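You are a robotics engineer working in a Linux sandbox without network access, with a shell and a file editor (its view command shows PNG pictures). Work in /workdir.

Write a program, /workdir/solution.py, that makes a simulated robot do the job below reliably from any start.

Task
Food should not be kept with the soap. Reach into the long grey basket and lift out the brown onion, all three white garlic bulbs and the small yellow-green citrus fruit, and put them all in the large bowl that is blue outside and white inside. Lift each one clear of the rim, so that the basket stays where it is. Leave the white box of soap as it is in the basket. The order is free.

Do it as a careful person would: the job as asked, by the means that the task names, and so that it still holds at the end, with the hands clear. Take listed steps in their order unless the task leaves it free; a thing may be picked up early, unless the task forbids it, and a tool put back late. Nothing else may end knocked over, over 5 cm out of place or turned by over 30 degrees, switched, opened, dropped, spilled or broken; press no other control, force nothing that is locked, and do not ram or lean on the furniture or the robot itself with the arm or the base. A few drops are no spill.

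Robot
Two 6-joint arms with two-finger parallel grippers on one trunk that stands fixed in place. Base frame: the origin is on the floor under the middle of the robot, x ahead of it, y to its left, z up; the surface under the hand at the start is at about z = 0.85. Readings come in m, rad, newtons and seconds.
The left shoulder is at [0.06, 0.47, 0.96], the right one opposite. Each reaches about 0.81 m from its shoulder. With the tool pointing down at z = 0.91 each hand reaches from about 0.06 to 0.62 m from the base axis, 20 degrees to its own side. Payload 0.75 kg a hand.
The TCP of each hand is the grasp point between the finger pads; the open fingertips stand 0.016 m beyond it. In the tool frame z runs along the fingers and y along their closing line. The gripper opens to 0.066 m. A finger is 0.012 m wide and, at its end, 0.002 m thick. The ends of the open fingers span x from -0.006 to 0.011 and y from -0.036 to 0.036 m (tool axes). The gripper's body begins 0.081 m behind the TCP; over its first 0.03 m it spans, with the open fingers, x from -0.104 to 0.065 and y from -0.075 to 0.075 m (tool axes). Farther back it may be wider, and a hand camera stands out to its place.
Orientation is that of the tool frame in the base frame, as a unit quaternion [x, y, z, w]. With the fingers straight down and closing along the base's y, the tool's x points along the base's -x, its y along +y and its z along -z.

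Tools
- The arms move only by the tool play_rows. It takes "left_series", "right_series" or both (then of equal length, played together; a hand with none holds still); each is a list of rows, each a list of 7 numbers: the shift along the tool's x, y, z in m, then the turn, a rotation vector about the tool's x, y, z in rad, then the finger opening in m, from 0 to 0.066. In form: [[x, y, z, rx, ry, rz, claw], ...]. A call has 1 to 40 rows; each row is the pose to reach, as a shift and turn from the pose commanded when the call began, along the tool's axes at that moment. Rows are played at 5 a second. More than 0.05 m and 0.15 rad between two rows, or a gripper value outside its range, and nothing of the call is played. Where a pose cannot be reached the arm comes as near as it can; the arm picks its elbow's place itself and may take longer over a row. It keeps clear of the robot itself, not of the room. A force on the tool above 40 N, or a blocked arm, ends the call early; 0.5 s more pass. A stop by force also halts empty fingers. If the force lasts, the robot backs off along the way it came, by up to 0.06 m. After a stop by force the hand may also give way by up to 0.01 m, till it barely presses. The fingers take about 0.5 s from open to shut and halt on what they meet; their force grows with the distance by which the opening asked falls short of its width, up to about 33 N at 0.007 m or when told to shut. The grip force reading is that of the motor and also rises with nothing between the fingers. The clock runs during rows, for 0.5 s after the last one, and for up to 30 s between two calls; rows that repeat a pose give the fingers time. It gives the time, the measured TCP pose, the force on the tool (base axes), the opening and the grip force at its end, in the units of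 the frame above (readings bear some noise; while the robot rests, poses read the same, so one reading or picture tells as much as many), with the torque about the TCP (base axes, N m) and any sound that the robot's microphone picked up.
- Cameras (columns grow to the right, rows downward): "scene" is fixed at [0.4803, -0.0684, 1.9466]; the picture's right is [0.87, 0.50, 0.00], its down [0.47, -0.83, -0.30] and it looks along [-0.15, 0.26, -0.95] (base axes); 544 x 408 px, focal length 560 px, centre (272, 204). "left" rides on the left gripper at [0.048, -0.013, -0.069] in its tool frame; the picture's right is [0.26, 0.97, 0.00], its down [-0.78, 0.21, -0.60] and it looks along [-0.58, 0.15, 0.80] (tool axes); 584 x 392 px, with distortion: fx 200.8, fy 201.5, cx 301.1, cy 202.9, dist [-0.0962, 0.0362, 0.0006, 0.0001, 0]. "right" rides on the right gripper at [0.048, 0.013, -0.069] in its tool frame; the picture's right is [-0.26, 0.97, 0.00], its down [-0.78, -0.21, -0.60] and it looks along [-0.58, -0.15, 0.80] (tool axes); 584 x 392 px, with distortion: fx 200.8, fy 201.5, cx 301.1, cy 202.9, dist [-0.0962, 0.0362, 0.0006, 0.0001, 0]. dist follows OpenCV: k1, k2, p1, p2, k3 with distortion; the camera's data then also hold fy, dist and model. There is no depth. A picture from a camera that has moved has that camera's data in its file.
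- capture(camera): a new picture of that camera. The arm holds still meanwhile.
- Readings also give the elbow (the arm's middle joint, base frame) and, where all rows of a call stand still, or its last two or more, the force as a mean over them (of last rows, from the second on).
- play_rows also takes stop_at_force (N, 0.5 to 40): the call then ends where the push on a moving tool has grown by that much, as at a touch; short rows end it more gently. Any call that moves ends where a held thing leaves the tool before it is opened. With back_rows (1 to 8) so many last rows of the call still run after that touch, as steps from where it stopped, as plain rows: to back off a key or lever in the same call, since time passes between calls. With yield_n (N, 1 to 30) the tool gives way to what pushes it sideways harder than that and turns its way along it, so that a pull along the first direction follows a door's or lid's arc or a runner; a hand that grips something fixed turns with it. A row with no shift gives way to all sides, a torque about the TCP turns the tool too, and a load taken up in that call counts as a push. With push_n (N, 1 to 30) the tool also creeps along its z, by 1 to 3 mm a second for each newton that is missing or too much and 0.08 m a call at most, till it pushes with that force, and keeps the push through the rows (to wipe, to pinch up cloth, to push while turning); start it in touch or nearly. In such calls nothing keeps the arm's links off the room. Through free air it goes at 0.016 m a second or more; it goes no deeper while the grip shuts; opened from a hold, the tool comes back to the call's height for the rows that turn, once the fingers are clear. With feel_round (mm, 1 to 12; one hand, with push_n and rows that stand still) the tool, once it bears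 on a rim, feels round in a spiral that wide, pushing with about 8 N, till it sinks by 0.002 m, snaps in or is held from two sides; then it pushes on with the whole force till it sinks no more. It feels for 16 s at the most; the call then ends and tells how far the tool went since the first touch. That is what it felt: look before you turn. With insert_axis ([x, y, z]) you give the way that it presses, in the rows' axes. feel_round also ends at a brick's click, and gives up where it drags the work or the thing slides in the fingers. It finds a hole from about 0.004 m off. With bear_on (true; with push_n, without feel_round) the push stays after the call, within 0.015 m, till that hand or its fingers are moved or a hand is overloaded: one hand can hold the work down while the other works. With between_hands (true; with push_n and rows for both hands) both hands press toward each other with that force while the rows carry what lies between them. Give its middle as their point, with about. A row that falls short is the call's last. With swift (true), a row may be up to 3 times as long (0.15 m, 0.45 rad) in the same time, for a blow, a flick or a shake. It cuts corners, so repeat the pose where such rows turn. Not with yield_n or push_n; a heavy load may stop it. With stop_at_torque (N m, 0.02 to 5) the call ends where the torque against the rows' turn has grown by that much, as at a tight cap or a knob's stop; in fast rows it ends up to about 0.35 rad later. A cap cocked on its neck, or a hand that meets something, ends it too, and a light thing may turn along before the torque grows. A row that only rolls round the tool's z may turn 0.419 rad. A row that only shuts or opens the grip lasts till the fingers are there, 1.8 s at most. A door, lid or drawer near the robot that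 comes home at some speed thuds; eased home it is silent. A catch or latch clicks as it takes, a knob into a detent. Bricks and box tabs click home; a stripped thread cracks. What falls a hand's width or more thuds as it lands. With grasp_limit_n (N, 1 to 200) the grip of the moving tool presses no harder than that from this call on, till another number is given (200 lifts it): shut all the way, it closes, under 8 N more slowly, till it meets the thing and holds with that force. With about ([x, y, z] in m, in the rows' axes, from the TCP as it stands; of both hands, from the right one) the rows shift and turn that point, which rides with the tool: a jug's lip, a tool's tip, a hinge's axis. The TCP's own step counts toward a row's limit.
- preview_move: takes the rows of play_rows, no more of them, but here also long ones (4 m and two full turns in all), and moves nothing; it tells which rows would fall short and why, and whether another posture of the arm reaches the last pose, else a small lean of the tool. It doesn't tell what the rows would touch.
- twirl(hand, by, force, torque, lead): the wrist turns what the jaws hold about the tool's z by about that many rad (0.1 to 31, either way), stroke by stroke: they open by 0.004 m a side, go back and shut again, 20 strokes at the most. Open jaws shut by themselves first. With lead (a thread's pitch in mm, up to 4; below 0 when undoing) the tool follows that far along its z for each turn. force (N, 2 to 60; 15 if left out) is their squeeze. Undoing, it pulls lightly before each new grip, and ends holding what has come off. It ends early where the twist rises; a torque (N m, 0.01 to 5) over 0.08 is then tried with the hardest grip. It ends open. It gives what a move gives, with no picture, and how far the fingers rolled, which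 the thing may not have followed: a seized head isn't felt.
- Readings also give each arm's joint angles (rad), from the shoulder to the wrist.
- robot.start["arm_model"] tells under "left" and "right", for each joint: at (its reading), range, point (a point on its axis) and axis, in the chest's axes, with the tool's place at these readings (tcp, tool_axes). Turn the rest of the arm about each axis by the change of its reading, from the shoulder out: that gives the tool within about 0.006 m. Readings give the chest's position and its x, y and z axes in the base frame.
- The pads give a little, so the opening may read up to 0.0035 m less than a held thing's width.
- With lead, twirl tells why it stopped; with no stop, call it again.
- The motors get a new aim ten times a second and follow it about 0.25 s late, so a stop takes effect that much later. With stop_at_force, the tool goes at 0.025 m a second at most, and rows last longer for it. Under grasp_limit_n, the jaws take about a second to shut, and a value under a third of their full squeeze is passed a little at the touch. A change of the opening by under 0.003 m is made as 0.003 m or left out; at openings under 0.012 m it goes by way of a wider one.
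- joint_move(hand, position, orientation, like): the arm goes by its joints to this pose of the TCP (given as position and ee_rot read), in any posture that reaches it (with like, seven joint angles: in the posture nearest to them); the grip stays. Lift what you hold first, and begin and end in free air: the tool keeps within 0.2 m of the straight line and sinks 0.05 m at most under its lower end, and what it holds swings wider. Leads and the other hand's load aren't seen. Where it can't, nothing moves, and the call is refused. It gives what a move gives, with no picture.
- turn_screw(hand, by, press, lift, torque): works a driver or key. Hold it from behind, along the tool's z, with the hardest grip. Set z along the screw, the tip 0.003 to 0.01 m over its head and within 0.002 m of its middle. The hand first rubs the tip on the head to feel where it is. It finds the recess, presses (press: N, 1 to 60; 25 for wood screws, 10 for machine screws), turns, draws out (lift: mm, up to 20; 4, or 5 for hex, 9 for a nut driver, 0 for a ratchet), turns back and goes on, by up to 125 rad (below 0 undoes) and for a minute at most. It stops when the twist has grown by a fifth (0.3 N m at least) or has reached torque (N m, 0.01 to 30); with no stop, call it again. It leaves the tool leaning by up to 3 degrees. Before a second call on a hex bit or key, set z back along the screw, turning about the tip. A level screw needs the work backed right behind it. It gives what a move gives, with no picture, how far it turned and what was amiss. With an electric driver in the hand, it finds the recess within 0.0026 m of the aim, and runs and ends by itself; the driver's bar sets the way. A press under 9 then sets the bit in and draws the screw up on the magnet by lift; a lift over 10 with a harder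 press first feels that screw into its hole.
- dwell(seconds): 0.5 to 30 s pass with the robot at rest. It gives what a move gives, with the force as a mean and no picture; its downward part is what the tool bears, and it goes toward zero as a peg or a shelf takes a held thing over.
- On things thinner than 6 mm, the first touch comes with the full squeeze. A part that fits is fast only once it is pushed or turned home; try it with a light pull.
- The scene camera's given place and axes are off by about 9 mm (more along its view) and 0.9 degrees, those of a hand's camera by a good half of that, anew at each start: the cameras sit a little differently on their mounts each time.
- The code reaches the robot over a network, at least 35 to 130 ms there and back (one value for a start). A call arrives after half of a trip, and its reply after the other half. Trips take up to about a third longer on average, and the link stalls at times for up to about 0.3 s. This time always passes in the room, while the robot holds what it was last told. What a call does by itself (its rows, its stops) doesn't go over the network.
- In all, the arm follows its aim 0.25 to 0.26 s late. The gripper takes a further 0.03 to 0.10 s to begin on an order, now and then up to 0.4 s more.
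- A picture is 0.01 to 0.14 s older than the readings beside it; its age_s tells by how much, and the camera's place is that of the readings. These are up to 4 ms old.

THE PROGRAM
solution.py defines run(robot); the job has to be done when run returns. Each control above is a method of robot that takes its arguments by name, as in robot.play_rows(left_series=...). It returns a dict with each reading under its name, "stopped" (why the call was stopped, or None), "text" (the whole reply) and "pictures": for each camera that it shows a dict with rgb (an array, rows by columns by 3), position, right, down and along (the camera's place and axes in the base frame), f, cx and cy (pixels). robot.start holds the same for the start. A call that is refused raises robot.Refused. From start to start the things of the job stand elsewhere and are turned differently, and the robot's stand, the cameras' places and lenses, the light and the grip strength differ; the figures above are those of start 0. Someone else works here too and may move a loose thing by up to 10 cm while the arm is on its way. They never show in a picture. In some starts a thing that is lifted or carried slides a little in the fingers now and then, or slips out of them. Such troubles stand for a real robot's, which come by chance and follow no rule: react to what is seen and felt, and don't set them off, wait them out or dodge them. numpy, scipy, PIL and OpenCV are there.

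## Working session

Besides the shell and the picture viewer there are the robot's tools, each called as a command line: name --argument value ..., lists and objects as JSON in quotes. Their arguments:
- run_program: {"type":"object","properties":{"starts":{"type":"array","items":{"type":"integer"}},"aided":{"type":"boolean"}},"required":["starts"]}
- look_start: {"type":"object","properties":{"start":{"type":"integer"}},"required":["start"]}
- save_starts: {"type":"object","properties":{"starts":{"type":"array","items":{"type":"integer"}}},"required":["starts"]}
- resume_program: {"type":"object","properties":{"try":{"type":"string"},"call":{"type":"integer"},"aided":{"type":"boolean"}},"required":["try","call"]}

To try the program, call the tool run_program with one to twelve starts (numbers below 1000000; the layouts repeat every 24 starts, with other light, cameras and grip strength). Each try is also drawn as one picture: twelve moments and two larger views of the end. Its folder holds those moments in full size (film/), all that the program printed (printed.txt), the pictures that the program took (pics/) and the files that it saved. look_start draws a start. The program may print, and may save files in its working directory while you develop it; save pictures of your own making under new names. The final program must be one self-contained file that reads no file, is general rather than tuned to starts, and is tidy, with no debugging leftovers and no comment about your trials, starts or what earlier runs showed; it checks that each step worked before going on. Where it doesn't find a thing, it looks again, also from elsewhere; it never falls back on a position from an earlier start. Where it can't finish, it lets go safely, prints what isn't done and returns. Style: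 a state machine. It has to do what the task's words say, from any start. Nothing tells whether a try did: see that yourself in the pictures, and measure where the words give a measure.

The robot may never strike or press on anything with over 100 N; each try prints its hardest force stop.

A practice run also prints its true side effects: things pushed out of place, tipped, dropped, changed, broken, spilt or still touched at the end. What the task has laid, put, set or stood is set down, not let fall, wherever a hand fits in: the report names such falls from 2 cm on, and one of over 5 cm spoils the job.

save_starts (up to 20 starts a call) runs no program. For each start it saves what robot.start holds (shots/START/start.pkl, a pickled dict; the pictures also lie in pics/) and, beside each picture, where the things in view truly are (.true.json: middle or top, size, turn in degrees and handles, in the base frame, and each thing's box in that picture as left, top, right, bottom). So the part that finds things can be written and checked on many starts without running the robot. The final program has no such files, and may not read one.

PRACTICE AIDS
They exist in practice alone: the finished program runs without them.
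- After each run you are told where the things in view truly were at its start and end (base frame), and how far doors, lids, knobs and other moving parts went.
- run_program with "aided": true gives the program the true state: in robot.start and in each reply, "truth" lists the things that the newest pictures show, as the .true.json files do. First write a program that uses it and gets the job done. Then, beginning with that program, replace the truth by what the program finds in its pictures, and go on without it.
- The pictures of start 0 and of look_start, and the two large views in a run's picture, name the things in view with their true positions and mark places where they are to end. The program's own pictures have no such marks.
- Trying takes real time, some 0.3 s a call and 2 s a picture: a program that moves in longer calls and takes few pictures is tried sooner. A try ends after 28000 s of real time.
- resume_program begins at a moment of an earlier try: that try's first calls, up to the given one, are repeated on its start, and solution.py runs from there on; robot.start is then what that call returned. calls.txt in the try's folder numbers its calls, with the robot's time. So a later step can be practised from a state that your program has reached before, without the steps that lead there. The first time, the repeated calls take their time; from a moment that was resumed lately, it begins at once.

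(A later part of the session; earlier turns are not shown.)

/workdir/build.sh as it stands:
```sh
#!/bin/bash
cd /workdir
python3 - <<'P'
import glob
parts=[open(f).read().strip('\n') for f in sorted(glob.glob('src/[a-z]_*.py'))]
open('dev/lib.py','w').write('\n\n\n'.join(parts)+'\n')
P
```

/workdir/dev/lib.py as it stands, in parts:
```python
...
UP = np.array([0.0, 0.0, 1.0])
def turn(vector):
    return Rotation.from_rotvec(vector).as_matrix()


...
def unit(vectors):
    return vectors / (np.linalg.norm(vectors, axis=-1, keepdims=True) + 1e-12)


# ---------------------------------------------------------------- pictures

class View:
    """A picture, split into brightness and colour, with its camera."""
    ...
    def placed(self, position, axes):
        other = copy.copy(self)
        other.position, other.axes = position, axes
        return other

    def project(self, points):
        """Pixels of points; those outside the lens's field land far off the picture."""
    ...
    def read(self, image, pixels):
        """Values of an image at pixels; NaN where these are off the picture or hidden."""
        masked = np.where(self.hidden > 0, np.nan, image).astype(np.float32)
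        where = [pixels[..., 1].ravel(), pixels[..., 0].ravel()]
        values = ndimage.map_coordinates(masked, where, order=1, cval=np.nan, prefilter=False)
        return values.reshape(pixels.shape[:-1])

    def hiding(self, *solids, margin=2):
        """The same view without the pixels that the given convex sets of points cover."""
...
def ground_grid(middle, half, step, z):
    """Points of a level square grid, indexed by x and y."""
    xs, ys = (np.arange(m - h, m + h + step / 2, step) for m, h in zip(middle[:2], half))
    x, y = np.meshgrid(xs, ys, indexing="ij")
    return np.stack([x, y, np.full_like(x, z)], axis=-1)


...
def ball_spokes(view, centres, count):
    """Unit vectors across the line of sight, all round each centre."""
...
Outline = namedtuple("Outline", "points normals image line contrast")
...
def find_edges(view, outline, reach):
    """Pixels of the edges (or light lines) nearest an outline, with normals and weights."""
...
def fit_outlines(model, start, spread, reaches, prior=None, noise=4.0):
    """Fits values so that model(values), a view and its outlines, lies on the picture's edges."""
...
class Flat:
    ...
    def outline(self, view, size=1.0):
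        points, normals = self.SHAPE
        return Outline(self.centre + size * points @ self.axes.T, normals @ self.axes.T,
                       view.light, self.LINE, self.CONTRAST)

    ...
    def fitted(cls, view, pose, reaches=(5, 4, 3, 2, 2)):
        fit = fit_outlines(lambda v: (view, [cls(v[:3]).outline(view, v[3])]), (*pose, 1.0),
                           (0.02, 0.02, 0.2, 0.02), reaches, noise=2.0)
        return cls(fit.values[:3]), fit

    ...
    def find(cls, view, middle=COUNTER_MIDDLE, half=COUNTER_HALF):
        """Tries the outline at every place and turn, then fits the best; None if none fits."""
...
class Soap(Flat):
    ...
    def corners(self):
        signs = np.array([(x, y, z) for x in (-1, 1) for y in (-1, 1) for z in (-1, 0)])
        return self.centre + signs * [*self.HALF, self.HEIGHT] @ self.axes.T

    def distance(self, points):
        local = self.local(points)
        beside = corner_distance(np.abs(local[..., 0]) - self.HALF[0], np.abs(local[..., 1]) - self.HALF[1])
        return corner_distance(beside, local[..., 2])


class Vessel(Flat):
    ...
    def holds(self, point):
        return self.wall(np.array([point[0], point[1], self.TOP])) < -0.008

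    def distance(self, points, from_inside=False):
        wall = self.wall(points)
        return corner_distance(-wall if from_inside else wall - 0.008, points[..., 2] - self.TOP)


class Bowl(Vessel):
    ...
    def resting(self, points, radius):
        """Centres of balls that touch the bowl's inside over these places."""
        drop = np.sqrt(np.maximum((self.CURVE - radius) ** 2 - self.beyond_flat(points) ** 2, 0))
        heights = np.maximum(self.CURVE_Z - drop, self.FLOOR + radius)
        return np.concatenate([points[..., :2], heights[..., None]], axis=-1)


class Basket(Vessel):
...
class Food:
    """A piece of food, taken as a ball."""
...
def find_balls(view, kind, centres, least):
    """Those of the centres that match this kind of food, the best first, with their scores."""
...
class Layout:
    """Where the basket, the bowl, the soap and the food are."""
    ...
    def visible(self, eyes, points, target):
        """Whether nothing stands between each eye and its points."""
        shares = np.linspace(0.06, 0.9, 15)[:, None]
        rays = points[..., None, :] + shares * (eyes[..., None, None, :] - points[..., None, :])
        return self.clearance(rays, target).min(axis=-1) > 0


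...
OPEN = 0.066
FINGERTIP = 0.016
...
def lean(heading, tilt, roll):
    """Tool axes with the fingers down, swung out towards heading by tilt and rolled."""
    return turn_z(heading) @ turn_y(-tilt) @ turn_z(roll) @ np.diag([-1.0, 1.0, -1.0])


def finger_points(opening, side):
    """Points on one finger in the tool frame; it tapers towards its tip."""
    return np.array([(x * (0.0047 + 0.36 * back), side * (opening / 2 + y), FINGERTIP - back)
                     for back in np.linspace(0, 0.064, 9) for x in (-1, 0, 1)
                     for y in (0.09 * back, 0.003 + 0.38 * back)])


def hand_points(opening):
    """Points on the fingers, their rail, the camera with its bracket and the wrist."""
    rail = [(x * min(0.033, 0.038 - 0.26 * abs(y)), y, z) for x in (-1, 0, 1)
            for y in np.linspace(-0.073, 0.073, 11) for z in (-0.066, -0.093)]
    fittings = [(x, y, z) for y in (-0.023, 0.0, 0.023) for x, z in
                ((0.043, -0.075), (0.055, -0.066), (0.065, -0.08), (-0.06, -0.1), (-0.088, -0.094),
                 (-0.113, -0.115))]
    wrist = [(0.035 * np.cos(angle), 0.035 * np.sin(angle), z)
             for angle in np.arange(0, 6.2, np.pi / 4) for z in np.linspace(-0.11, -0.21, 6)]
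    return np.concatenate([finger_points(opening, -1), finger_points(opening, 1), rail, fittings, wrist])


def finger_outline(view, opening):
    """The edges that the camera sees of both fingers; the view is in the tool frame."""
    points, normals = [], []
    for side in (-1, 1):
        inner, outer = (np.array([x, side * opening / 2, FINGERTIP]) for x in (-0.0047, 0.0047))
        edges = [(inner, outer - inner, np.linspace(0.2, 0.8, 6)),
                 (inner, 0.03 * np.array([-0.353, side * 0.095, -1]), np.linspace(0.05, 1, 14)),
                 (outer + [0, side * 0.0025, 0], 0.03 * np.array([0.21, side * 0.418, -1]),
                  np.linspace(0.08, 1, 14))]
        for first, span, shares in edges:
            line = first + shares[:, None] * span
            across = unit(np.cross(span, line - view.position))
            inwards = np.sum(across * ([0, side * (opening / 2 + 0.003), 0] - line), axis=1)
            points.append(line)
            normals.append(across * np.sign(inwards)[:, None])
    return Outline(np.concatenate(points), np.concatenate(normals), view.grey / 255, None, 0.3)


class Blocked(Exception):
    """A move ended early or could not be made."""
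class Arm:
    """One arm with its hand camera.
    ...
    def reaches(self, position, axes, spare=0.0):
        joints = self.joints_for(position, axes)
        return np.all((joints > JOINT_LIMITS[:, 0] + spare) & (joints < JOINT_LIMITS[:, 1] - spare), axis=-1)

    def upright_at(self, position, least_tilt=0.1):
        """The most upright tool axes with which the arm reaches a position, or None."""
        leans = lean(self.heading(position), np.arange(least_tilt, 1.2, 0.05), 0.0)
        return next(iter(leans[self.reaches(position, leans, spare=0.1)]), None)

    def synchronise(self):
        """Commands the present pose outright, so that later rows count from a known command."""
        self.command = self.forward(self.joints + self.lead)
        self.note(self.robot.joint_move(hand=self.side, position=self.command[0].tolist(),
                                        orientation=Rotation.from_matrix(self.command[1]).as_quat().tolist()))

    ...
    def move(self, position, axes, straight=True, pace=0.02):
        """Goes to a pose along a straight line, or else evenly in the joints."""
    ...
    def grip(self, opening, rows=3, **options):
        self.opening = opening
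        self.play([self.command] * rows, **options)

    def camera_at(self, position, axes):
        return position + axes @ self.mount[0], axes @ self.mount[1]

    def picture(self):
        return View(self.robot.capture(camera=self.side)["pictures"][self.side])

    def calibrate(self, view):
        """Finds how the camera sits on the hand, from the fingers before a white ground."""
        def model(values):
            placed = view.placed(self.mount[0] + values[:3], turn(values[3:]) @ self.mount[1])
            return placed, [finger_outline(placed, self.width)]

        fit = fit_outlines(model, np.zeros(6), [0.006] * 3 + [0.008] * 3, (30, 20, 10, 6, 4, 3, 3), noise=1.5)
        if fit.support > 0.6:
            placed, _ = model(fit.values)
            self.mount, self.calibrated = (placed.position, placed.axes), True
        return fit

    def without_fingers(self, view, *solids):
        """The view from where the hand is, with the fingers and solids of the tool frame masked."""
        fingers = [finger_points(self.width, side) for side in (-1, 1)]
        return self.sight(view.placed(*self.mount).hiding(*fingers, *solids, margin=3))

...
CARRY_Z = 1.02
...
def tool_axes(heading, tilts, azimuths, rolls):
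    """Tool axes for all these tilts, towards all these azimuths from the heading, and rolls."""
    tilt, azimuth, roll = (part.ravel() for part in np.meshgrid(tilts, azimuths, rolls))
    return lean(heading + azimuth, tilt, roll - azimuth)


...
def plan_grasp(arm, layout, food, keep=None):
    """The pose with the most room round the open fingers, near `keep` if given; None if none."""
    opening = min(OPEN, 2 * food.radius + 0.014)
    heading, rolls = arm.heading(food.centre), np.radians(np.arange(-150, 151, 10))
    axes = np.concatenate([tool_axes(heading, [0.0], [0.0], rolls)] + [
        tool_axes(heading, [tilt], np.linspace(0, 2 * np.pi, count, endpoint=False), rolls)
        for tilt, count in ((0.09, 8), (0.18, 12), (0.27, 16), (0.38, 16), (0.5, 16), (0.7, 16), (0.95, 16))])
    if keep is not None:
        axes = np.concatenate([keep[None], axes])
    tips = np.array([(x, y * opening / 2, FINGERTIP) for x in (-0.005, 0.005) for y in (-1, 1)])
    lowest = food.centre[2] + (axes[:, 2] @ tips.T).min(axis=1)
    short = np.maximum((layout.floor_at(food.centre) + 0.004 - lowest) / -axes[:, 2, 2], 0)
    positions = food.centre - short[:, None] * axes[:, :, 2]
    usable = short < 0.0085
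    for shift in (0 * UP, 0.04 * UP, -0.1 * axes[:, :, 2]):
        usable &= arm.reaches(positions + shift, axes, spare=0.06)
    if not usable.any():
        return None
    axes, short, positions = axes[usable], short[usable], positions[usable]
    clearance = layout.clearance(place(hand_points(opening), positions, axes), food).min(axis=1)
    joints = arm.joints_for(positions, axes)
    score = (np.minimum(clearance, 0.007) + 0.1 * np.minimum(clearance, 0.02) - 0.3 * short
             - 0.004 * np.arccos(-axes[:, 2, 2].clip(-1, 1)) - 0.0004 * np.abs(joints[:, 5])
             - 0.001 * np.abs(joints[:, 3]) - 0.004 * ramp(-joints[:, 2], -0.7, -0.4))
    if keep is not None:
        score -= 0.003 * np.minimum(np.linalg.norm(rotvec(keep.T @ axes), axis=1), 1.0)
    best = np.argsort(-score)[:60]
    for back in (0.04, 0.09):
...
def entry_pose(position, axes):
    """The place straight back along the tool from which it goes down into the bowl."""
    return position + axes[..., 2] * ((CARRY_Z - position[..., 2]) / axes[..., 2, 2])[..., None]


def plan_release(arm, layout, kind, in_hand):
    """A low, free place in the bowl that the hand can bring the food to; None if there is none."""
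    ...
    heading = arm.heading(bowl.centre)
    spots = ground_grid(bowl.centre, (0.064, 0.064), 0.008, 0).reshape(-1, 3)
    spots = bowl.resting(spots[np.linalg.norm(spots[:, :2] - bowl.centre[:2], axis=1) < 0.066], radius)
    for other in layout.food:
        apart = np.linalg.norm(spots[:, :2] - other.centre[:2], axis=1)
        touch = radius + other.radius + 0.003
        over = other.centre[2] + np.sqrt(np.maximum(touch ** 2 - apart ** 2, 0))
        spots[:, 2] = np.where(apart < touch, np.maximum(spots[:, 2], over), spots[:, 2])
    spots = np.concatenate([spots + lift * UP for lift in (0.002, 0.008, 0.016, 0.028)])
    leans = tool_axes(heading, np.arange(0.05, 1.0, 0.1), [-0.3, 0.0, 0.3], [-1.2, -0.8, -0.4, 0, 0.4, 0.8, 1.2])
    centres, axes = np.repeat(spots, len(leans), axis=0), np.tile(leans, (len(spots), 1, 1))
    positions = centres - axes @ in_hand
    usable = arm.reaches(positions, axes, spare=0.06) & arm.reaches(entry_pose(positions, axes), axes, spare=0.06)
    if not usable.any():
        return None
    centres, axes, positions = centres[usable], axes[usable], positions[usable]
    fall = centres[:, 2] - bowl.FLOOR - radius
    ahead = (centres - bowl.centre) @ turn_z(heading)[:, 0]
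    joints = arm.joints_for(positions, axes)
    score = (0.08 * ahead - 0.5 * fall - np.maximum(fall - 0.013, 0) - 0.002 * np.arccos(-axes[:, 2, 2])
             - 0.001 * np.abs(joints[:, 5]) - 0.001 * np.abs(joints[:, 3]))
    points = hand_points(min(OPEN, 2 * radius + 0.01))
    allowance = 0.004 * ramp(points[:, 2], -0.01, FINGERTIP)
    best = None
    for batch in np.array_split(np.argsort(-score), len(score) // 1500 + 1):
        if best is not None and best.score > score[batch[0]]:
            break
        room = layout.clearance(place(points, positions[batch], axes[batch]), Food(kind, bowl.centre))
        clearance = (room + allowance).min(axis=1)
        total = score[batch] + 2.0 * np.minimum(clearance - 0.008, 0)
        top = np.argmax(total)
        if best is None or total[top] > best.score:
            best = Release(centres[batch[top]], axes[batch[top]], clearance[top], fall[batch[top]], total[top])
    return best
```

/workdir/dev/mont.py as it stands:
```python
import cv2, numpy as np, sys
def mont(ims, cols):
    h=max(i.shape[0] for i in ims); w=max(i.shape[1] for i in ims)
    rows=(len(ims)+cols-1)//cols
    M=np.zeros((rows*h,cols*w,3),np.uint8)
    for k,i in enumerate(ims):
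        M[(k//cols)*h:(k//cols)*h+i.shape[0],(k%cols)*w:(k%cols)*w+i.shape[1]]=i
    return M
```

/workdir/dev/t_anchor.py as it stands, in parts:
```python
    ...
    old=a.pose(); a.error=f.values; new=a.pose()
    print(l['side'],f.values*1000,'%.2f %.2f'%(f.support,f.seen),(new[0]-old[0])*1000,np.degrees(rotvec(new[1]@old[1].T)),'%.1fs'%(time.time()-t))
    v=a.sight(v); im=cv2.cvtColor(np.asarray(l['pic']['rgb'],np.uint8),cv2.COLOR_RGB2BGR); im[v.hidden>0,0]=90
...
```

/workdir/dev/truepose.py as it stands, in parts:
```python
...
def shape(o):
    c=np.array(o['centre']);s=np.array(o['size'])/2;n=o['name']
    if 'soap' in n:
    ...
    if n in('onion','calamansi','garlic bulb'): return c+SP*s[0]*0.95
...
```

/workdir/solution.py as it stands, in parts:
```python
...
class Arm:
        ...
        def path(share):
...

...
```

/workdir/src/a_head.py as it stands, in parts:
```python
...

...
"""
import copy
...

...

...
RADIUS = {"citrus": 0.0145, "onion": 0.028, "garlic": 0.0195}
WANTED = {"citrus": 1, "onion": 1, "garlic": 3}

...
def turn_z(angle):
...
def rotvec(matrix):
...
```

View /workdir/view/a.png

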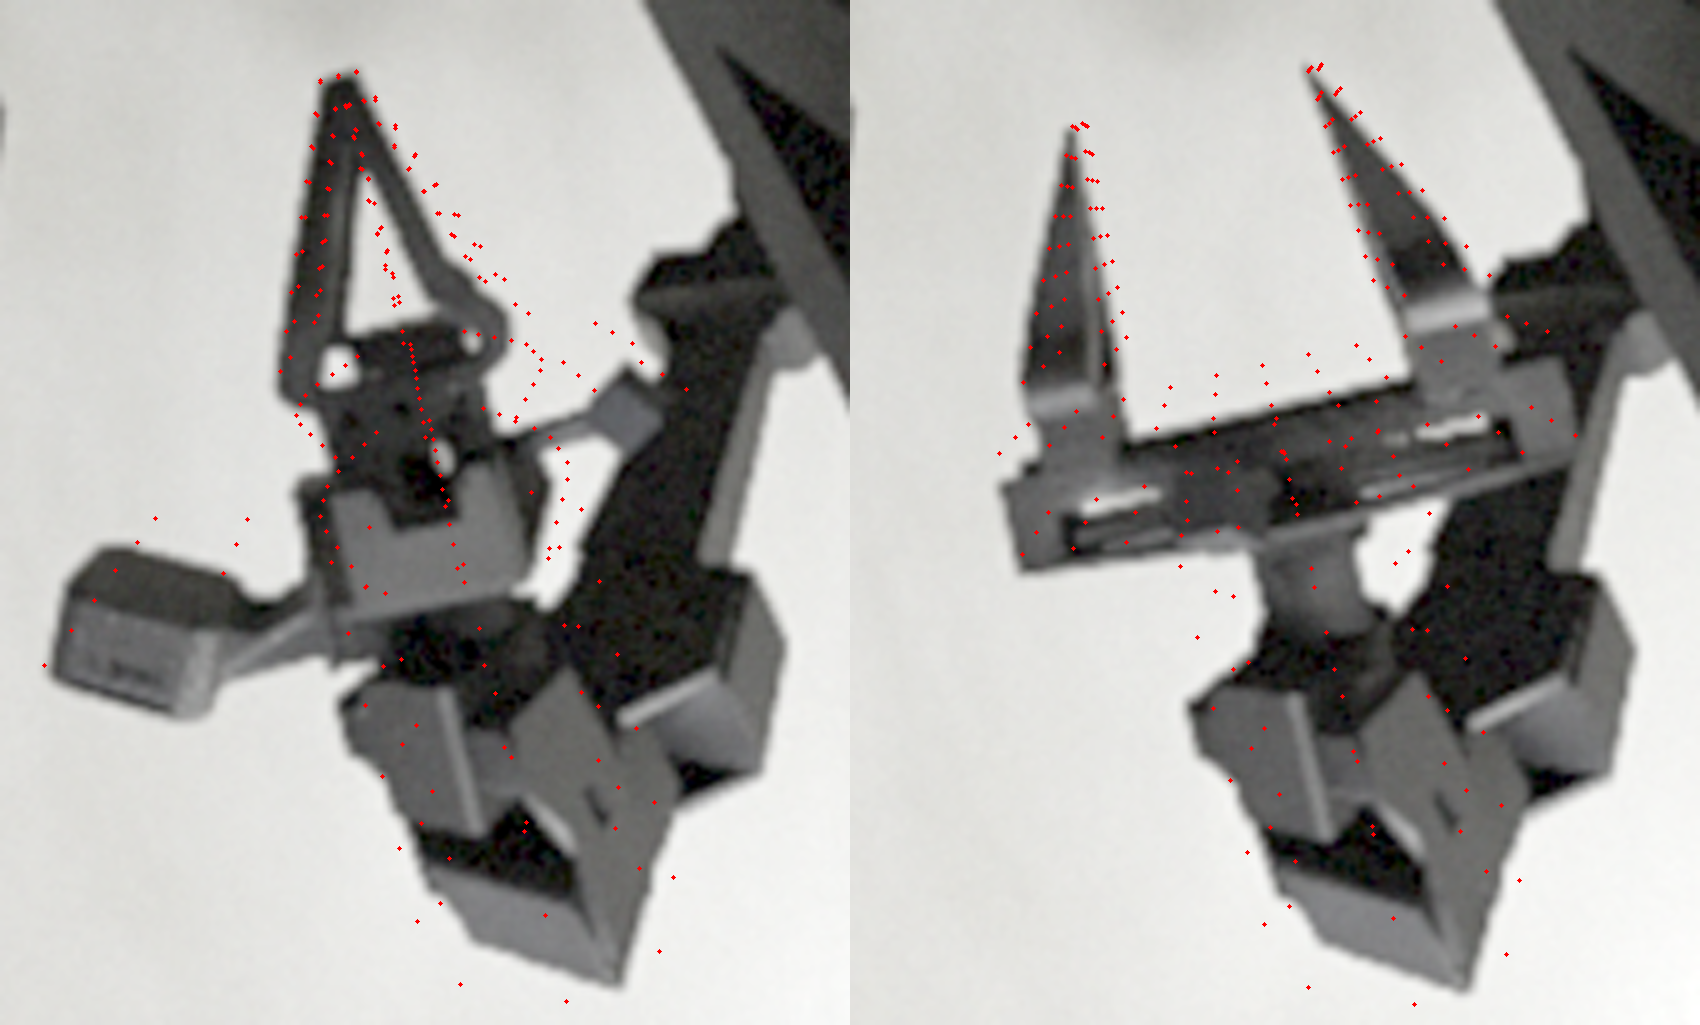

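```bash
cd /workdir; cat > dev/t_carve.py <<'E'
import sys; sys.path.insert(0,'dev')
from lib import *
from mont import mont
import pickle
from scipy.optimize import least_squares
L=[l for l in pickle.load(open('runs/004_start22/log.pkl','rb')) if l['cam']=='right']
def pose(l): return np.array(l['read']['left_position']),Rotation.from_quat(l['read']['left_ee_rot']).as_matrix()
V=[View(l['pic']) for l in L]
def tv(i,x):
    p,R=pose(L[i]); R=turn(x[3:6])@R; p=p+x[:3]; v=V[i]
    return v.placed((v.position-p)@R,R.T@v.axes)
def outl(v):
    P=[];N=[]
    for sg in(-1,1):
        F=finger_points(.066,sg).reshape(9,6,3)[:5]; F[:,:,0]*=np.where(F[:,:,0]>0,.8,1)
        px=v.project(F); ax=unit(px[0].mean(0)-px[-1].mean(0)); n=np.array([-ax[1],ax[0]]); 
        sight=unit(F.mean((0,1))-v.position); lat=unit(np.cross(sight,UP))
        for s in(-1,1):
            for k in range(5):
                j=np.argmax(s*(F[k]@lat)); P.append(F[k,j]); N.append(-s*lat)
        for _ in range(3): P.append(F[0].mean(0)); N.append(-UP)
    return Outline(np.array(P),np.array(N),v.grey/255,None,.2)
x=np.array([0.001,0.0116,-0.0027,0.039,-0.062,-0.043]); use=[1,2,3,5,6]
for it in range(5):
    O={i:outl(tv(i,x)) for i in use}; obs={i:find_edges(tv(i,x),O[i],3) for i in use}
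    res=lambda z:np.concatenate([np.sum((tv(i,z).project(O[i].points)-obs[i][0])*obs[i][1],1)*obs[i][2] for i in use]+[z/np.r_[[.03]*3,[.1]*3]])
    s=least_squares(res,x,loss='soft_l1',f_scale=.5,x_scale=.01); x=s.x; print(x.round(4),np.sqrt(np.mean(s.fun**2)))
ims=[]
for i in(0,2,4,6):
    v=tv(i,x); k=4
    n=np.array([0,1,0]) if i in(0,4) else np.array([1,0,0])
    im=cv2.resize((255*(np.asarray(L[i]['pic']['rgb'])[180:385,250:420,::-1]/255)**.5).astype(np.uint8),None,fx=k,fy=k,interpolation=cv2.INTER_CUBIC)
    print(i,v.position.round(3))
g=np.stack(np.meshgrid(np.arange(-.12,.0801,.001),np.arange(-.09,.0901,.001),np.arange(-.2,.0301,.001),indexing='ij'),-1).astype(np.float32)
H=np.ones(g.shape[:3],bool)
for i in range(7):
    v=tv(i,x)
    for j in range(len(g)): H[j]&=~(v.read(v.grey,v.project(g[j]))>125)
for z in np.arange(.016,-.2,-.008):
    k=int(round((z+.2)/.001)); m=H[:,:,k]
    if not m.any(): continue
    X,Y=g[:,:,k,0][m],g[:,:,k,1][m]; e=np.abs(Y)>.06
    print('z %.0f  x %.0f..%.0f  y %.0f..%.0f'%(z*1e3,X.min()*1e3,X.max()*1e3,Y.min()*1e3,Y.max()*1e3),'ends x %.0f..%.0f'%(X[e].min()*1e3,X[e].max()*1e3) if e.any() else '')
ims=[cv2.resize(np.dstack([(255-np.minimum(255,60*(H.any(a))+3*H.sum(a))).T[::-1].astype(np.uint8)]*3),None,fx=3,fy=3,interpolation=0) for a in(1,0)]
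for im in ims:
    im[::30,:,0]=0; im[:,::30,0]=0
cv2.imwrite('view/a.png',mont(ims,2))
E
python3 dev/t_carve.py
```

```text
[ 0.0026  0.0096 -0.0014  0.0528 -0.0545 -0.0284] 0.8467487994488699
[ 0.0027  0.0069 -0.0017  0.0413 -0.0631 -0.0146] 0.8146085974075112
[ 0.0028  0.0072 -0.0018  0.0389 -0.0614 -0.0196] 0.8157591673036005
[ 0.0028  0.0066 -0.0018  0.0295 -0.0606 -0.0162] 0.8284919417303598
[ 0.0028  0.0067 -0.002   0.0445 -0.0612 -0.0165] 0.839088325276569
0 [ 0.014 -0.279 -0.02 ]
2 [ 0.281  0.011 -0.019]
4 [-0.057 -0.277 -0.016]
6 [-0.277  0.059 -0.015]
z 16  x 2..3  y -35..-34 
z 8  x -5..10  y -40..38 
z 0  x -8..12  y -44..42 
z -8  x -12..13  y -48..45 
z -16  x -15..15  y -51..49 
z -24  x -17..80  y -90..53 ends x 73..80
z -32  x -21..80  y -90..56 ends x -6..80
z -40  x -24..23  y -64..58 ends x -14..-7
z -48  x -27..28  y -66..58 ends x -21..14
z -56  x -27..26  y -67..59 ends x -19..16
z -64  x -20..22  y -66..59 ends x -15..11
z -72  x -25..57  y -70..73 ends x -17..27
z -80  x -33..66  y -80..75 ends x -27..22
z -88  x -78..77  y -80..75 ends x -28..62
z -96  x -103..73  y -75..76 ends x -36..62
z -104  x -107..73  y -65..76 ends x -44..55
z -112  x -111..75  y -52..70 ends x 22..34
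z -120  x -109..78  y -39..59 
z -128  x -99..76  y -28..43 
z -136  x -89..49  y -22..42 
z -144  x -57..49  y -34..40 
z -152  x -39..57  y -39..39 
z -160  x -38..61  y -38..38 
z -168  x -37..59  y -33..37 
z -176  x -30..48  y -31..32 
z -184  x -28..39  y -29..29 
z -192  x -27..33  y -27..27 
z -200  x -23..25  y -23..25 
```

View /workdir/view/a.png

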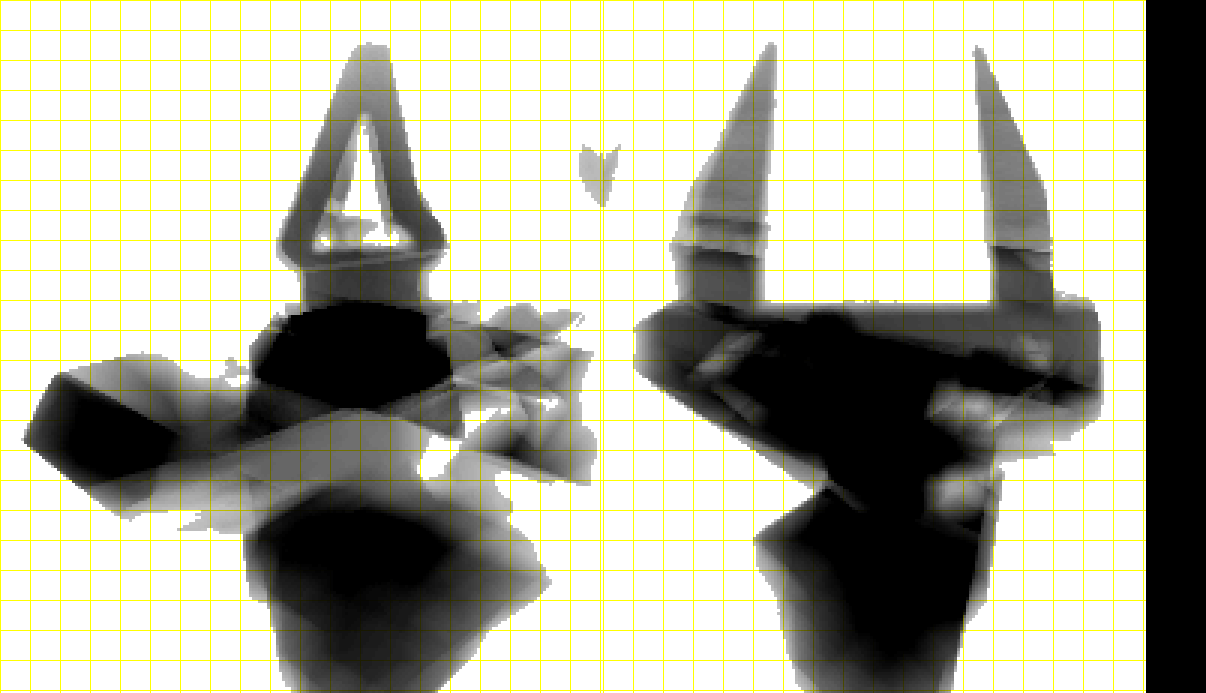

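```bash
cd /workdir; python3 - <<'E'
p='/workdir/src/d_arm.py'; s=open(p).read()
a=s.index('def finger_points'); b=s.index('def finger_outline')
s=s[:a]+'''def finger_points(opening, side):
    """Points on one finger in the tool frame; it tapers towards its tip."""
    return np.array([(x, side * (opening / 2 + y), FINGERTIP - back)
                     for back in np.linspace(0, 0.064, 9)
                     for x in (-0.0047 - 0.35 * back, 0.0, 0.0047 + max(0.23 * back, 0.7 * back - 0.022))
                     for y in (0.09 * back, 0.0025 + min(0.41 * back, 0.024))])


def hand_points(opening, sign):
    """Points on the fingers, their rail, the camera, the bracket opposite it and the wrist."""
    rail = [(x * min(0.033, 0.039 - 0.26 * abs(y)), y, z) for x in (-1, 0, 1)
            for y in np.linspace(-0.075, 0.075, 11) for z in (-0.07, -0.095)]
    camera = [(x, -sign * y, z) for y in (0.005, 0.023)
              for x, z in ((0.043, -0.075), (0.055, -0.068), (0.065, -0.081), (0.053, -0.09))]
    bracket = [(x, y, z) for y in (-0.022, 0.0, 0.022)
               for x, z in ((-0.06, -0.1), (-0.1, -0.094), (-0.113, -0.117))]
    wrist = [(0.035 * np.cos(angle), 0.035 * np.sin(angle), z)
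             for angle in np.arange(0, 6.2, np.pi / 4) for z in np.linspace(-0.115, -0.215, 6)]
    return np.concatenate([finger_points(opening, -1), finger_points(opening, 1), rail, camera, bracket, wrist])


'''+s[b:]
open(p,'w').write(s)
p='/workdir/src/e_plan.py'; s=open(p).read()
s=s.replace("hand_points(opening), pos","hand_points(opening, arm.sign), pos")
s=s.replace("opening = min(OPEN, 2 * food.radius + 0.014)","opening = min(OPEN, 2 * food.radius + 0.011)")
a=s.index("    spots = np.concatenate([spots + lift"); b=s.index("    positions = centres - axes @ in_hand")
s=s[:a]+'''    spots = np.concatenate([spots + lift * UP for lift in (0.002, 0.007, 0.012, 0.018, 0.028)])
    slopes = turn(np.cross(spots - bowl.centre, UP) / bowl.CURVE)
    leans = tool_axes(heading, [0.0, 0.2, 0.35, 0.5, 0.6, 0.7, 0.8, 0.9], [0.0], np.arange(-1.2, 1.3, 0.3))
    centres, axes = np.repeat(spots, len(leans), axis=0), (slopes[:, None] @ leans).reshape(-1, 3, 3)
'''+s[b:]
s=s.replace("hand_points(min(OPEN, 2 * radius + 0.01))","hand_points(min(OPEN, 2 * radius + 0.009), arm.sign)")
s=s.replace("total = score[batch] + 2.0 * np.minimum(clearance - 0.008, 0)","total = score[batch] + 0.6 * np.minimum(clearance - 0.009, 0) + 4.0 * np.minimum(clearance - 0.004, 0)")
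s=s.replace("arm.reaches(positions, axes, spare=0.06) & arm.reaches(entry_pose(positions, axes), axes, spare=0.06)","arm.reaches(positions, axes, spare=0.03) & arm.reaches(entry_pose(positions, axes), axes, spare=0.03)")
open(p,'w').write(s)
E
./build.sh; python3 - <<'E'
import sys; sys.path.insert(0,'/workdir/dev')
from lib import *
print(turn(np.cross(np.array([.05,0,0]),UP)/.1075)@UP)
E
(python3 dev/t_plan.py "[0,1,3,6,9,11]" > /tmp/a & python3 dev/t_plan.py "[12,14,18,20,22,23]" >/tmp/b; wait; cat /tmp/a /tmp/b)
```

```text
[-0.44852673  0.          0.89376942]
0 cL c7 t0 r-40 s7/c10 f2 t19 | oL c8 t10 r-10 s0/c10 f2 t22 | gL c7 t0 r-30 s3/c9 f7 t27 | gL c11 t5 r-35 s6/c10 f2 t10 | gL c1 t15 r34 s8/c7 f16 t34 1s
1 cL c7 t0 r-40 s7/c9 f2 t30 | oL c7 t10 r-10 s0/c9 f2 t29 | gL c12 t5 r-45 s4/c7 f2 t21 | gL c11 t5 r-35 s6/c7 f12 t39 | gL c2 t15 r34 s8/c7 f5 t12 1s
3 cL c7 t0 r-40 s7/c9 f3 t33 | oL c8 t10 r-20 s0/c11 f2 t30 | gL c9 t0 r-40 s3/c5 f2 t25 | gL c10 t5 r-46 s6/c8 f12 t39 | gL c2 t10 r40 s8/c4 f7 t16 1s
6 cL c7 t0 r-30 s7/c3 f12 t52 | oL c9 t10 r-10 s0/c4 f21 t49 | gL c8 t0 r-30 s3/c2 f29 t55 | gL c10 t5 r-35 s6/c5 f37 t57 | gL c-0 t5 r60 s7/c11 f42 t55 1s
9 cL c7 t0 r-40 s7/c5 f2 t46 | oL c8 t10 r-20 s0/c4 f10 t55 | gL c12 t5 r-44 s4/c4 f17 t54 | gL c11 t5 r-46 s6/c4 f24 t40 | gL c3 t10 r40 s8/c4 f28 t25 2s
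11 cL c8 t5 r-40 s8/c3 f28 t56 | oL c13 t15 r-17 s0/c5 f19 t54 | gL c8 t0 r-30 s3/c3 f34 t58 | gL c9 t5 r-26 s6/c8 f42 t53 | gL c0 t15 r36 s8/c6 f43 t56 1s
12 cL c7 t0 r-30 s7/c3 f28 t54 | oL c8 t10 r-10 s0/c4 f19 t58 | gL c9 t0 r-30 s3/c5 f36 t57 | gL c10 t5 r-36 s6/c4 f38 t48 | gL c-0 t5 r60 s7/c8 f42 t54 1s
14 cL c7 t0 r-30 s7/c3 f28 t54 | oL c9 t10 r-10 s0/c10 f24 t55 | gL c13 t5 r-33 s4/c2 f33 t60 | gL c11 t5 r-36 s6/c5 f41 t54 | gL c1 t15 r36 s8/c8 f44 t54 1s
18 cR c7 t0 r70 s7/c5 f2 t46 | oL c12 t22 r150 s1/c7 f2 t52 | gR c18 t15 r64 s8/c5 f24 t58 | gL c10 t5 r-57 s6/c6 f29 t46 | gL c2 t15 r20 s8/c4 f30 t46 2s
20 cR c7 t0 r70 s7/c9 f2 t44 | oL c9 t15 r-40 s0/c9 f2 t47 | gL c9 t0 r-50 s3/c8 f16 t44 | gL c10 t5 r-56 s6/c3 f2 t25 | gL c1 t10 r30 s8/c5 f17 t54 2s
22 cR c7 t0 r60 s7/c6 f18 t55 | oR c8 t10 r50 s0/c4 f19 t56 | gL c7 t0 r-60 s3/c2 f18 t48 | gL c10 t5 r-57 s6/c3 f25 t51 | gR c0 t15 r-37 s8/c4 f25 t53 2s
23 cL c7 t0 r-40 s7/c4 f2 t50 | oL c8 t10 r-20 s0/c4 f6 t49 | gL c10 t0 r-40 s3/c6 f13 t47 | gL c9 t5 r-35 s6/c3 f18 t34 | gL c1 t15 r35 s8/c3 f25 t58 1s
```

```bash
cd /workdir; python3 - <<'E'
p='/workdir/src/d_arm.py'; s=open(p).read()
a=s.index('    def upright_at'); b=s.index('    def synchronise')
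s=s[:a]+'''    def reachable_axes(self, position, axes):
        """These axes, swung outwards as little as the arm needs to reach the position."""
        aside = turn_z(self.heading(position))[:, 1]
        swung = turn(np.multiply.outer(-np.arange(0, 1.2, 0.04), aside)) @ axes
        usable = self.reaches(position, swung, spare=0.1)
        if not usable.any():
            raise Blocked("out of reach")
        return swung[usable][0]

'''+s[b:]
a=s.index('    def without_fingers')
s=s[:a]+'''    def look(self, *solids):
        """A view from the hand, with the fingers and these solids of the tool frame masked."""
        fingers = [finger_points(self.width, side) for side in (-1, 1)]
        return self.sight(self.picture().placed(*self.mount).hiding(*fingers, *solids, margin=3))

    def sight(self, view, error=None):
        return view.placed(*self.camera_at(*self.pose(error)))

    def anchor(self, view, vessel, doubt, joint_doubt):
        """Corrects `error` so that the vessel's rim lies where the view shows it, if it does."""
        def model(error):
            placed = self.sight(view, error)
            return placed, [vessel.outline(placed)]

        spread = [doubt, doubt, 0.004] + [joint_doubt] * 6
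        shifts = ground_grid((0, 0), (doubt, doubt), doubt, 0).reshape(-1, 3)
        fits = [fit_outlines(model, self.error + np.r_[shift, np.zeros(6)], spread, (20, 12, 8, 5, 3, 3),
                             prior=self.error) for shift in shifts]
        fit = max(fits, key=lambda f: f.support * f.seen)
        debug('anchor', type(vessel).__name__, '%.2f %.2f' % (fit.support, fit.seen), mm(self.pose(fit.values)[0] - self.pose()[0]), np.degrees(rotvec(self.pose(fit.values)[1] @ self.pose()[1].T)).round(1))
        if fit.support < 0.55 or fit.seen < 0.1:
            return False
        self.error = fit.values
        return True
'''
s=s.replace('''    def calibrate(self, view):
        """Finds how the camera sits on the hand, from the fingers before a white ground."""
''','''    def calibrate(self):
        """Finds how the camera sits on the hand, from the fingers before a white ground."""
        view = self.picture()

''').replace('''            self.mount, self.calibrated = (placed.position, placed.axes), True
        return fit
''','''            self.mount, self.calibrated = (placed.position, placed.axes), True
        debug('calibrate', mm(fit.values), '%.2f' % fit.support)
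        return self.calibrated
''')
open(p,'w').write(s)
p='/workdir/src/a_head.py'; s=open(p).read()
s+='''

def debug(*parts):
    print(*parts)


def mm(values):
    return np.round(np.asarray(values, float) * 1000, 1).tolist()
'''
open(p,'w').write(s)
E
cat > src/f_job.py <<'E'
# ---------------------------------------------------------------- the job

GRIP_FORCE = 15
HOVER = 0.1


def food_in_basket(view, basket):
    found = []
    for kind, count in WANTED.items():
        grid = ground_grid((0, 0), (0.145, 0.055), 0.003, 0) @ basket.axes.T
        grid += [*basket.centre[:2], basket.FLOOR + 0.9 * RADIUS[kind]]
        for centre, score in find_balls(view, kind, grid, 0.7):
            if all(other.distance(centre) > 0.3 * RADIUS[kind] for other in found):
                food = Food(kind, centre)
                food.centre = food.fit(view, 0.001).values[:3]
                found.append(food)
                debug(' ', kind, mm(food.centre), '%.2f' % score)
    return found


class Job:
    """The state machine: each state is a method that returns the next one."""

    def __init__(self, robot):
        self.robot = robot
        self.arms = [Arm(robot, side) for side in ("left", "right")]
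        self.arm = self.layout = self.target = self.grasp = self.in_hand = None
        self.placed = []
        self.rounds = 0

    def run(self):
        state = self.begin
        while state:
            debug('--', state.__name__)
            try:
                state = state()
            except (Blocked, self.robot.Refused) as trouble:
                print(f"{state.__name__}: {trouble}")
                state = self.recover

    def park(self, arm):
        place = np.array([0.28, 0.42 * arm.sign, 1.13])
        arm.move(place, lean(arm.heading(place), 0.1, 0.0), straight=False, pace=0.035)

    def back_out(self):
        position, axes = self.arm.pose()
        if position[2] < CARRY_Z - 0.01:
            clear = entry_pose(position, axes)
            self.arm.move(clear, self.arm.reachable_axes(clear, axes))

    def begin(self):
        for arm in self.arms:
            arm.synchronise()
            self.park(arm)
        return self.survey

    def survey(self):
        self.rounds += 1
        if self.rounds > 9:
            return None
        view = View(self.robot.capture(camera="scene")["pictures"]["scene"])
        basket, bowl = Basket.find(view), Bowl.find(view)
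        soap = Soap.find(view, basket.centre, (0.17, 0.17))
        food = food_in_basket(view.hiding(soap.corners(), margin=1), basket)
        self.layout = Layout(basket, bowl, soap, food + self.placed)
        return self.choose if food else None

    def choose(self):
        for food in self.layout.food:
            if self.layout.bowl.holds(food.centre):
                continue
            options = []
            for arm in self.arms:
                grasp = plan_grasp(arm, self.layout, food)
                release = grasp and plan_release(arm, self.layout, food.kind, grasp.short * UP)
                if release:
                    options.append((grasp.score + 0.3 * release.score, arm, grasp))
            if options:
                _, self.arm, self.grasp = max(options, key=lambda option: option[0])
                self.target = food
                debug(self.arm.side, food.kind, 'clear', mm(self.grasp.clearance))
                return self.hover if self.arm.calibrated else self.calibrate
        return None

    def calibrate(self):
        arm, bowl = self.arm, self.layout.bowl
        heading = arm.heading(bowl.centre)
        place = bowl.centre + turn_z(heading) @ [-0.11, 0.0, 0.055]
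        axes = arm.reachable_axes(place, lean(heading, 0.44, 0.0))
        arm.opening = OPEN
        arm.move(place - 0.05 * axes[:, 2], axes, straight=False, pace=0.035)
        arm.move(place, axes)
        arm.calibrate()
        arm.anchor(arm.look(), bowl, 0.025, 0.035)
        arm.move(place - 0.05 * axes[:, 2], axes)
        return self.hover

    def grasp_position(self, back):
        return self.target.centre - (self.grasp.short + back) * self.grasp.axes[:, 2]

    def sight_target(self, view):
        target, layout = self.target, self.layout
        fit = target.fit(view, 0.002, lambda eye, points: layout.visible(eye, points, target))
        position, axes = self.arm.pose()
        debug('  ball moved', mm(fit.values[:3] - target.centre), 'r', mm(fit.values[3]), '%.2f %.2f' % (fit.support, fit.seen), 'in tool', mm((fit.values[:3] - position) @ axes))
        if fit.support < 0.5 or fit.seen < 0.25:
            return False
        target.centre = fit.values[:3]
        return True

    def hover(self):
        arm, layout, target = self.arm, self.layout, self.target
        arm.opening = self.grasp.opening
        above = self.grasp_position(HOVER + 0.04)
        arm.move(above, arm.reachable_axes(above, self.grasp.axes), straight=False, pace=0.035)
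        arm.move(self.grasp_position(HOVER), self.grasp.axes)
        view = arm.look()
        if not arm.anchor(view, layout.basket, 0.01, 0.012):
            return self.withdraw
        view = arm.sight(view)
        grid = ground_grid(target.centre, (0.015, 0.015), 0.002, target.centre[2])
        found = find_balls(view.hiding(layout.soap.corners()), target.kind, grid, 0.4)
        if not found:
            return self.withdraw
        debug('  found', mm(found[0][0] - target.centre), '%.2f' % found[0][1])
        target.centre = found[0][0]
        if not self.sight_target(view):
            return self.withdraw
        soap, fit = Soap.fitted(view, layout.soap.pose, (10, 6, 4, 3))
        debug('  soap', mm(soap.pose - layout.soap.pose), '%.2f %.2f' % (fit.support, fit.seen))
        self.grasp = plan_grasp(arm, layout, target, keep=self.grasp.axes)
        debug('  clear', mm(self.grasp.clearance), 'short', mm(self.grasp.short), 'turn', np.degrees(rotvec(self.grasp.axes @ arm.pose()[1].T)).round())
        return self.descend if self.grasp else self.withdraw

    def descend(self):
        arm = self.arm
        for back, tolerance in ((self.target.radius + 0.022, 0.002), (0.0, 0.0025)):
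            for _ in range(3):
                arm.move(self.grasp_position(back), self.grasp.axes, pace=0.012)
                if not self.sight_target(arm.look()):
                    return self.withdraw
                miss = (self.grasp_position(back) - arm.pose()[0]) @ self.grasp.axes
                if np.linalg.norm(miss * [0.8, 1.0, 0.6 if back == 0 else 0.2]) < tolerance:
                    break
        return self.close

    def holding(self):
        return self.arm.opening == 0 and 1.3 < self.arm.width / self.target.radius < 2.4

    def close(self):
        arm = self.arm
        arm.grip(0.0, rows=6, grasp_limit_n=GRIP_FORCE)
        debug('  width', mm(arm.width))
        if not self.holding():
            arm.grip(self.grasp.opening)
            return self.withdraw
        return self.lift

    def lift(self):
        arm = self.arm
        position, axes = arm.pose()
        self.in_hand = (self.target.centre - position) @ axes * [1, 0, 1]
        self.layout.food.remove(self.target)
        for height in (position[2] + 0.04, CARRY_Z):
            position[2] = height
            arm.move(position, arm.reachable_axes(position, axes), pace=0.015)
        debug('  width', mm(arm.width))
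        return self.carry if self.holding() else self.withdraw

    def carry(self):
        arm, layout, target = self.arm, self.layout, self.target
        release = plan_release(arm, layout, target.kind, self.in_hand)
        arm.move(entry_pose(release.centre - release.axes @ self.in_hand, release.axes), release.axes, straight=False)
        view = arm.look()
        position, axes = arm.pose()
        target.centre = position + axes @ self.in_hand
        fit = target.fit(view, 0.02)
        debug('  in hand', mm(self.in_hand), mm((fit.values[:3] - position) @ axes), mm(fit.values[3]), '%.2f %.2f' % (fit.support, fit.seen))
        view = view.hiding(target.centre + 1.15 * target.radius * ball_spokes(view, target.centre, 24))
        if not arm.anchor(view, layout.bowl, 0.01, 0.012):
            return None
        return self.set_down

    def set_down(self):
        arm, target = self.arm, self.target
        release = plan_release(arm, self.layout, target.kind, self.in_hand)
        position = release.centre - release.axes @ self.in_hand
        debug('  release', mm(release.centre - self.layout.bowl.centre), 'clear', mm(release.clearance), 'fall', mm(release.fall), 'tilt', round(np.degrees(np.arccos(-release.axes[2, 2]))))
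        arm.move(entry_pose(position, release.axes), release.axes, straight=False)
        arm.move(position - 0.025 * release.axes[:, 2], release.axes, pace=0.018)
        arm.move(position, release.axes, pace=0.008)
        debug('  at', mm(arm.pose()[0] - position), mm(arm.width))
        arm.look()
        arm.grip(min(OPEN, arm.width + 0.012), rows=4)
        target.centre = self.layout.bowl.resting(release.centre, target.radius)
        self.placed.append(target)
        return self.withdraw

    def withdraw(self):
        self.back_out()
        self.park(self.arm)
        return self.survey

    def recover(self):
        self.rounds += 1
        return self.withdraw if self.rounds < 9 else None


def run(robot):
    Job(robot).run()
E
./build.sh; cp dev/lib.py solution.py
```

```text
(no output)
```

run_program --starts '[1]'

```text
start 1: the program ran to its end; ended at 207 s after 117 calls; force stops 0; side effects: none; picture: runs/008_start1/film.png
truly, at the start (base frame, m): onion middle [0.336, 0.07, 0.88], turned -93.0 degrees; serving bowl top [0.601, 0.107, 0.858], turned -26.0 degrees; garlic bulb middle [0.309, 0.297, 0.869], turned 1.0 degrees; garlic bulb middle [0.301, 0.226, 0.87], turned -92.0 degrees; garlic bulb middle [0.36, 0.255, 0.871], turned -40.0 degrees; calamansi middle [0.352, 0.137, 0.867], turned -90.0 degrees; grey basket middle [0.33, 0.167, 0.885], turned -90.0 degrees; laundry soap box middle [0.295, 0.127, 0.884], turned -90.0 degrees; serving bowl middle [0.601, 0.107, 0.9], turned -26.0 degrees
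truly, at the end (base frame, m): onion middle [0.589, 0.081, 0.884], turned -103.0 degrees; serving bowl top [0.601, 0.107, 0.858], turned -26.0 degrees; garlic bulb middle [0.645, 0.119, 0.874], turned 131.0 degrees; garlic bulb middle [0.609, 0.13, 0.874], turned 164.0 degrees; garlic bulb middle [0.619, 0.047, 0.889], turned -107.0 degrees; calamansi middle [0.636, 0.086, 0.871], turned -121.0 degrees; grey basket middle [0.33, 0.167, 0.885], turned -90.0 degrees; laundry soap box middle [0.294, 0.128, 0.884], turned -91.0 degrees
truly, parts that move: food waste caddy lid turns from 0 (shut) to 108 (open) degrees: -0 at the start, -0 to -0 on the way, -0 at the end
871.5] 0.99
-- choose
left garlic clear 10.5
-- hover
anchor Basket 0.85 0.48 [1.8, -0.1, 2.1] [-0.2 -0.3  0.1]
  found [-7.0, -1.0, 0.0] 1.00
  ball moved [3.5, -0.4, 0.1] r 19.6 0.77 1.00 in tool [5.0, 0.3, 107.4]
  soap [-3.6, -1.7, -6.3] 1.00 1.00
  clear 8.8 short 4.6 turn [0. 0. 0.]
-- descend
  ball moved [-1.0, 1.7, 0.1] r 19.6 0.88 1.00 in tool [1.0, 0.6, 45.7]
  ball moved [-1.3, 0.9, 0.2] r 19.6 0.89 0.58 in tool [2.5, 0.8, 5.6]
-- close
  width 39.6
-- lift
  width 39.6
-- carry
  in hand [1.7, 0.0, 4.0] [1.9, 2.2, 4.7] 19.5 0.63 0.69
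anchor Bowl 1.00 0.51 [-0.1, 3.8, -1.7] [0.2 0.2 0.1]
-- set_down
  release [8.0, 24.0, -69.5] clear 6.4 fall 2.0 tilt 21
  at [-6.6, 3.8, -6.0] 38.7
-- withdraw
-- survey
  garlic [302.4, 305.6, 871.5] 1.00
  garlic [354.0, 265.4, 871.5] 0.98
-- choose
left garlic clear 4.7
-- hover
anchor Basket 0.89 0.62 [6.1, -0.6, 0.3] [0.5 0.1 0.7]
  found [-3.0, -1.0, 0.0] 0.93
  ball moved [3.5, 2.7, -0.0] r 19.5 0.79 1.00 in tool [1.9, -3.4, 107.2]
  soap [0.0, 3.0, 8.6] 1.00 0.57
  clear 4.9 short 7.8 turn [ 9. -1. -1.]
-- descend
  ball moved [-1.4, -0.2, 0.1] r 19.6 0.66 0.85 in tool [1.7, -1.9, 51.0]
  ball moved [0.4, -0.3, -0.1] r 19.4 0.86 0.88 in tool [-0.7, 0.2, 48.1]
  ball moved [1.8, 6.4, -0.4] r 19.2 0.57 0.73 in tool [5.3, 2.1, 9.6]
  ball moved [-0.5, -4.9, -0.9] r 18.8 0.63 0.67 in tool [-5.0, -0.5, 4.1]
  ball moved [-1.0, 5.0, -0.5] r 19.1 0.60 0.79 in tool [6.1, -1.0, 11.9]
-- close
  width 39.9
-- lift
  width 39.9
-- carry
  in hand [6.4, -0.0, 12.0] [4.8, -4.2, 6.3] 19.5 0.46 0.71
anchor Bowl 1.00 0.44 [-5.0, -6.3, -0.3] [-0.2  0.  -0.2]
-- set_down
  release [56.0, 8.0, -59.8] clear 12.7 fall 11.7 tilt 39
  at [-0.0, -0.9, 0.5] 39.9
-- withdraw
-- survey
  garlic [354.5, 265.1, 871.5] 0.88
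-- choose
left garlic clear 11.7
-- hover
anchor Basket 0.89 0.28 [0.9, 0.8, 0.5] [ 0.1 -0.1 -0.1]
  found [-3.0, 1.0, 0.0] 1.00
  ball moved [-1.6, -0.4, -0.2] r 19.2 0.83 1.00 in tool [7.1, 4.0, 104.3]
  soap [-1.7, -0.7, 5.7] 1.00 0.04
  clear 16.2 short 3.3 turn [ 0.  0. -0.]
-- descend
  ball moved [-0.5, 0.6, -0.4] r 19.1 0.58 1.00 in tool [-0.4, 1.5, 45.1]
  ball moved [1.1, 1.8, -2.1] r 18.3 0.70 0.90 in tool [-1.9, 1.0, 5.5]
-- close
  width 39.9
-- lift
  width 39.9
-- carry
  in hand [-2.3, 0.0, 3.7] [-4.1, 0.2, 24.5] 19.3 0.54 0.81
anchor Bowl 0.97 0.61 [-5.7, 2.3, 0.6] [-0.  0. -0.]
-- set_down
  release [16.0, -64.0, -54.5] clear 4.6 fall 17.0 tilt 44
  at [0.9, -1.1, 0.5] 39.9
-- withdraw
-- survey
```

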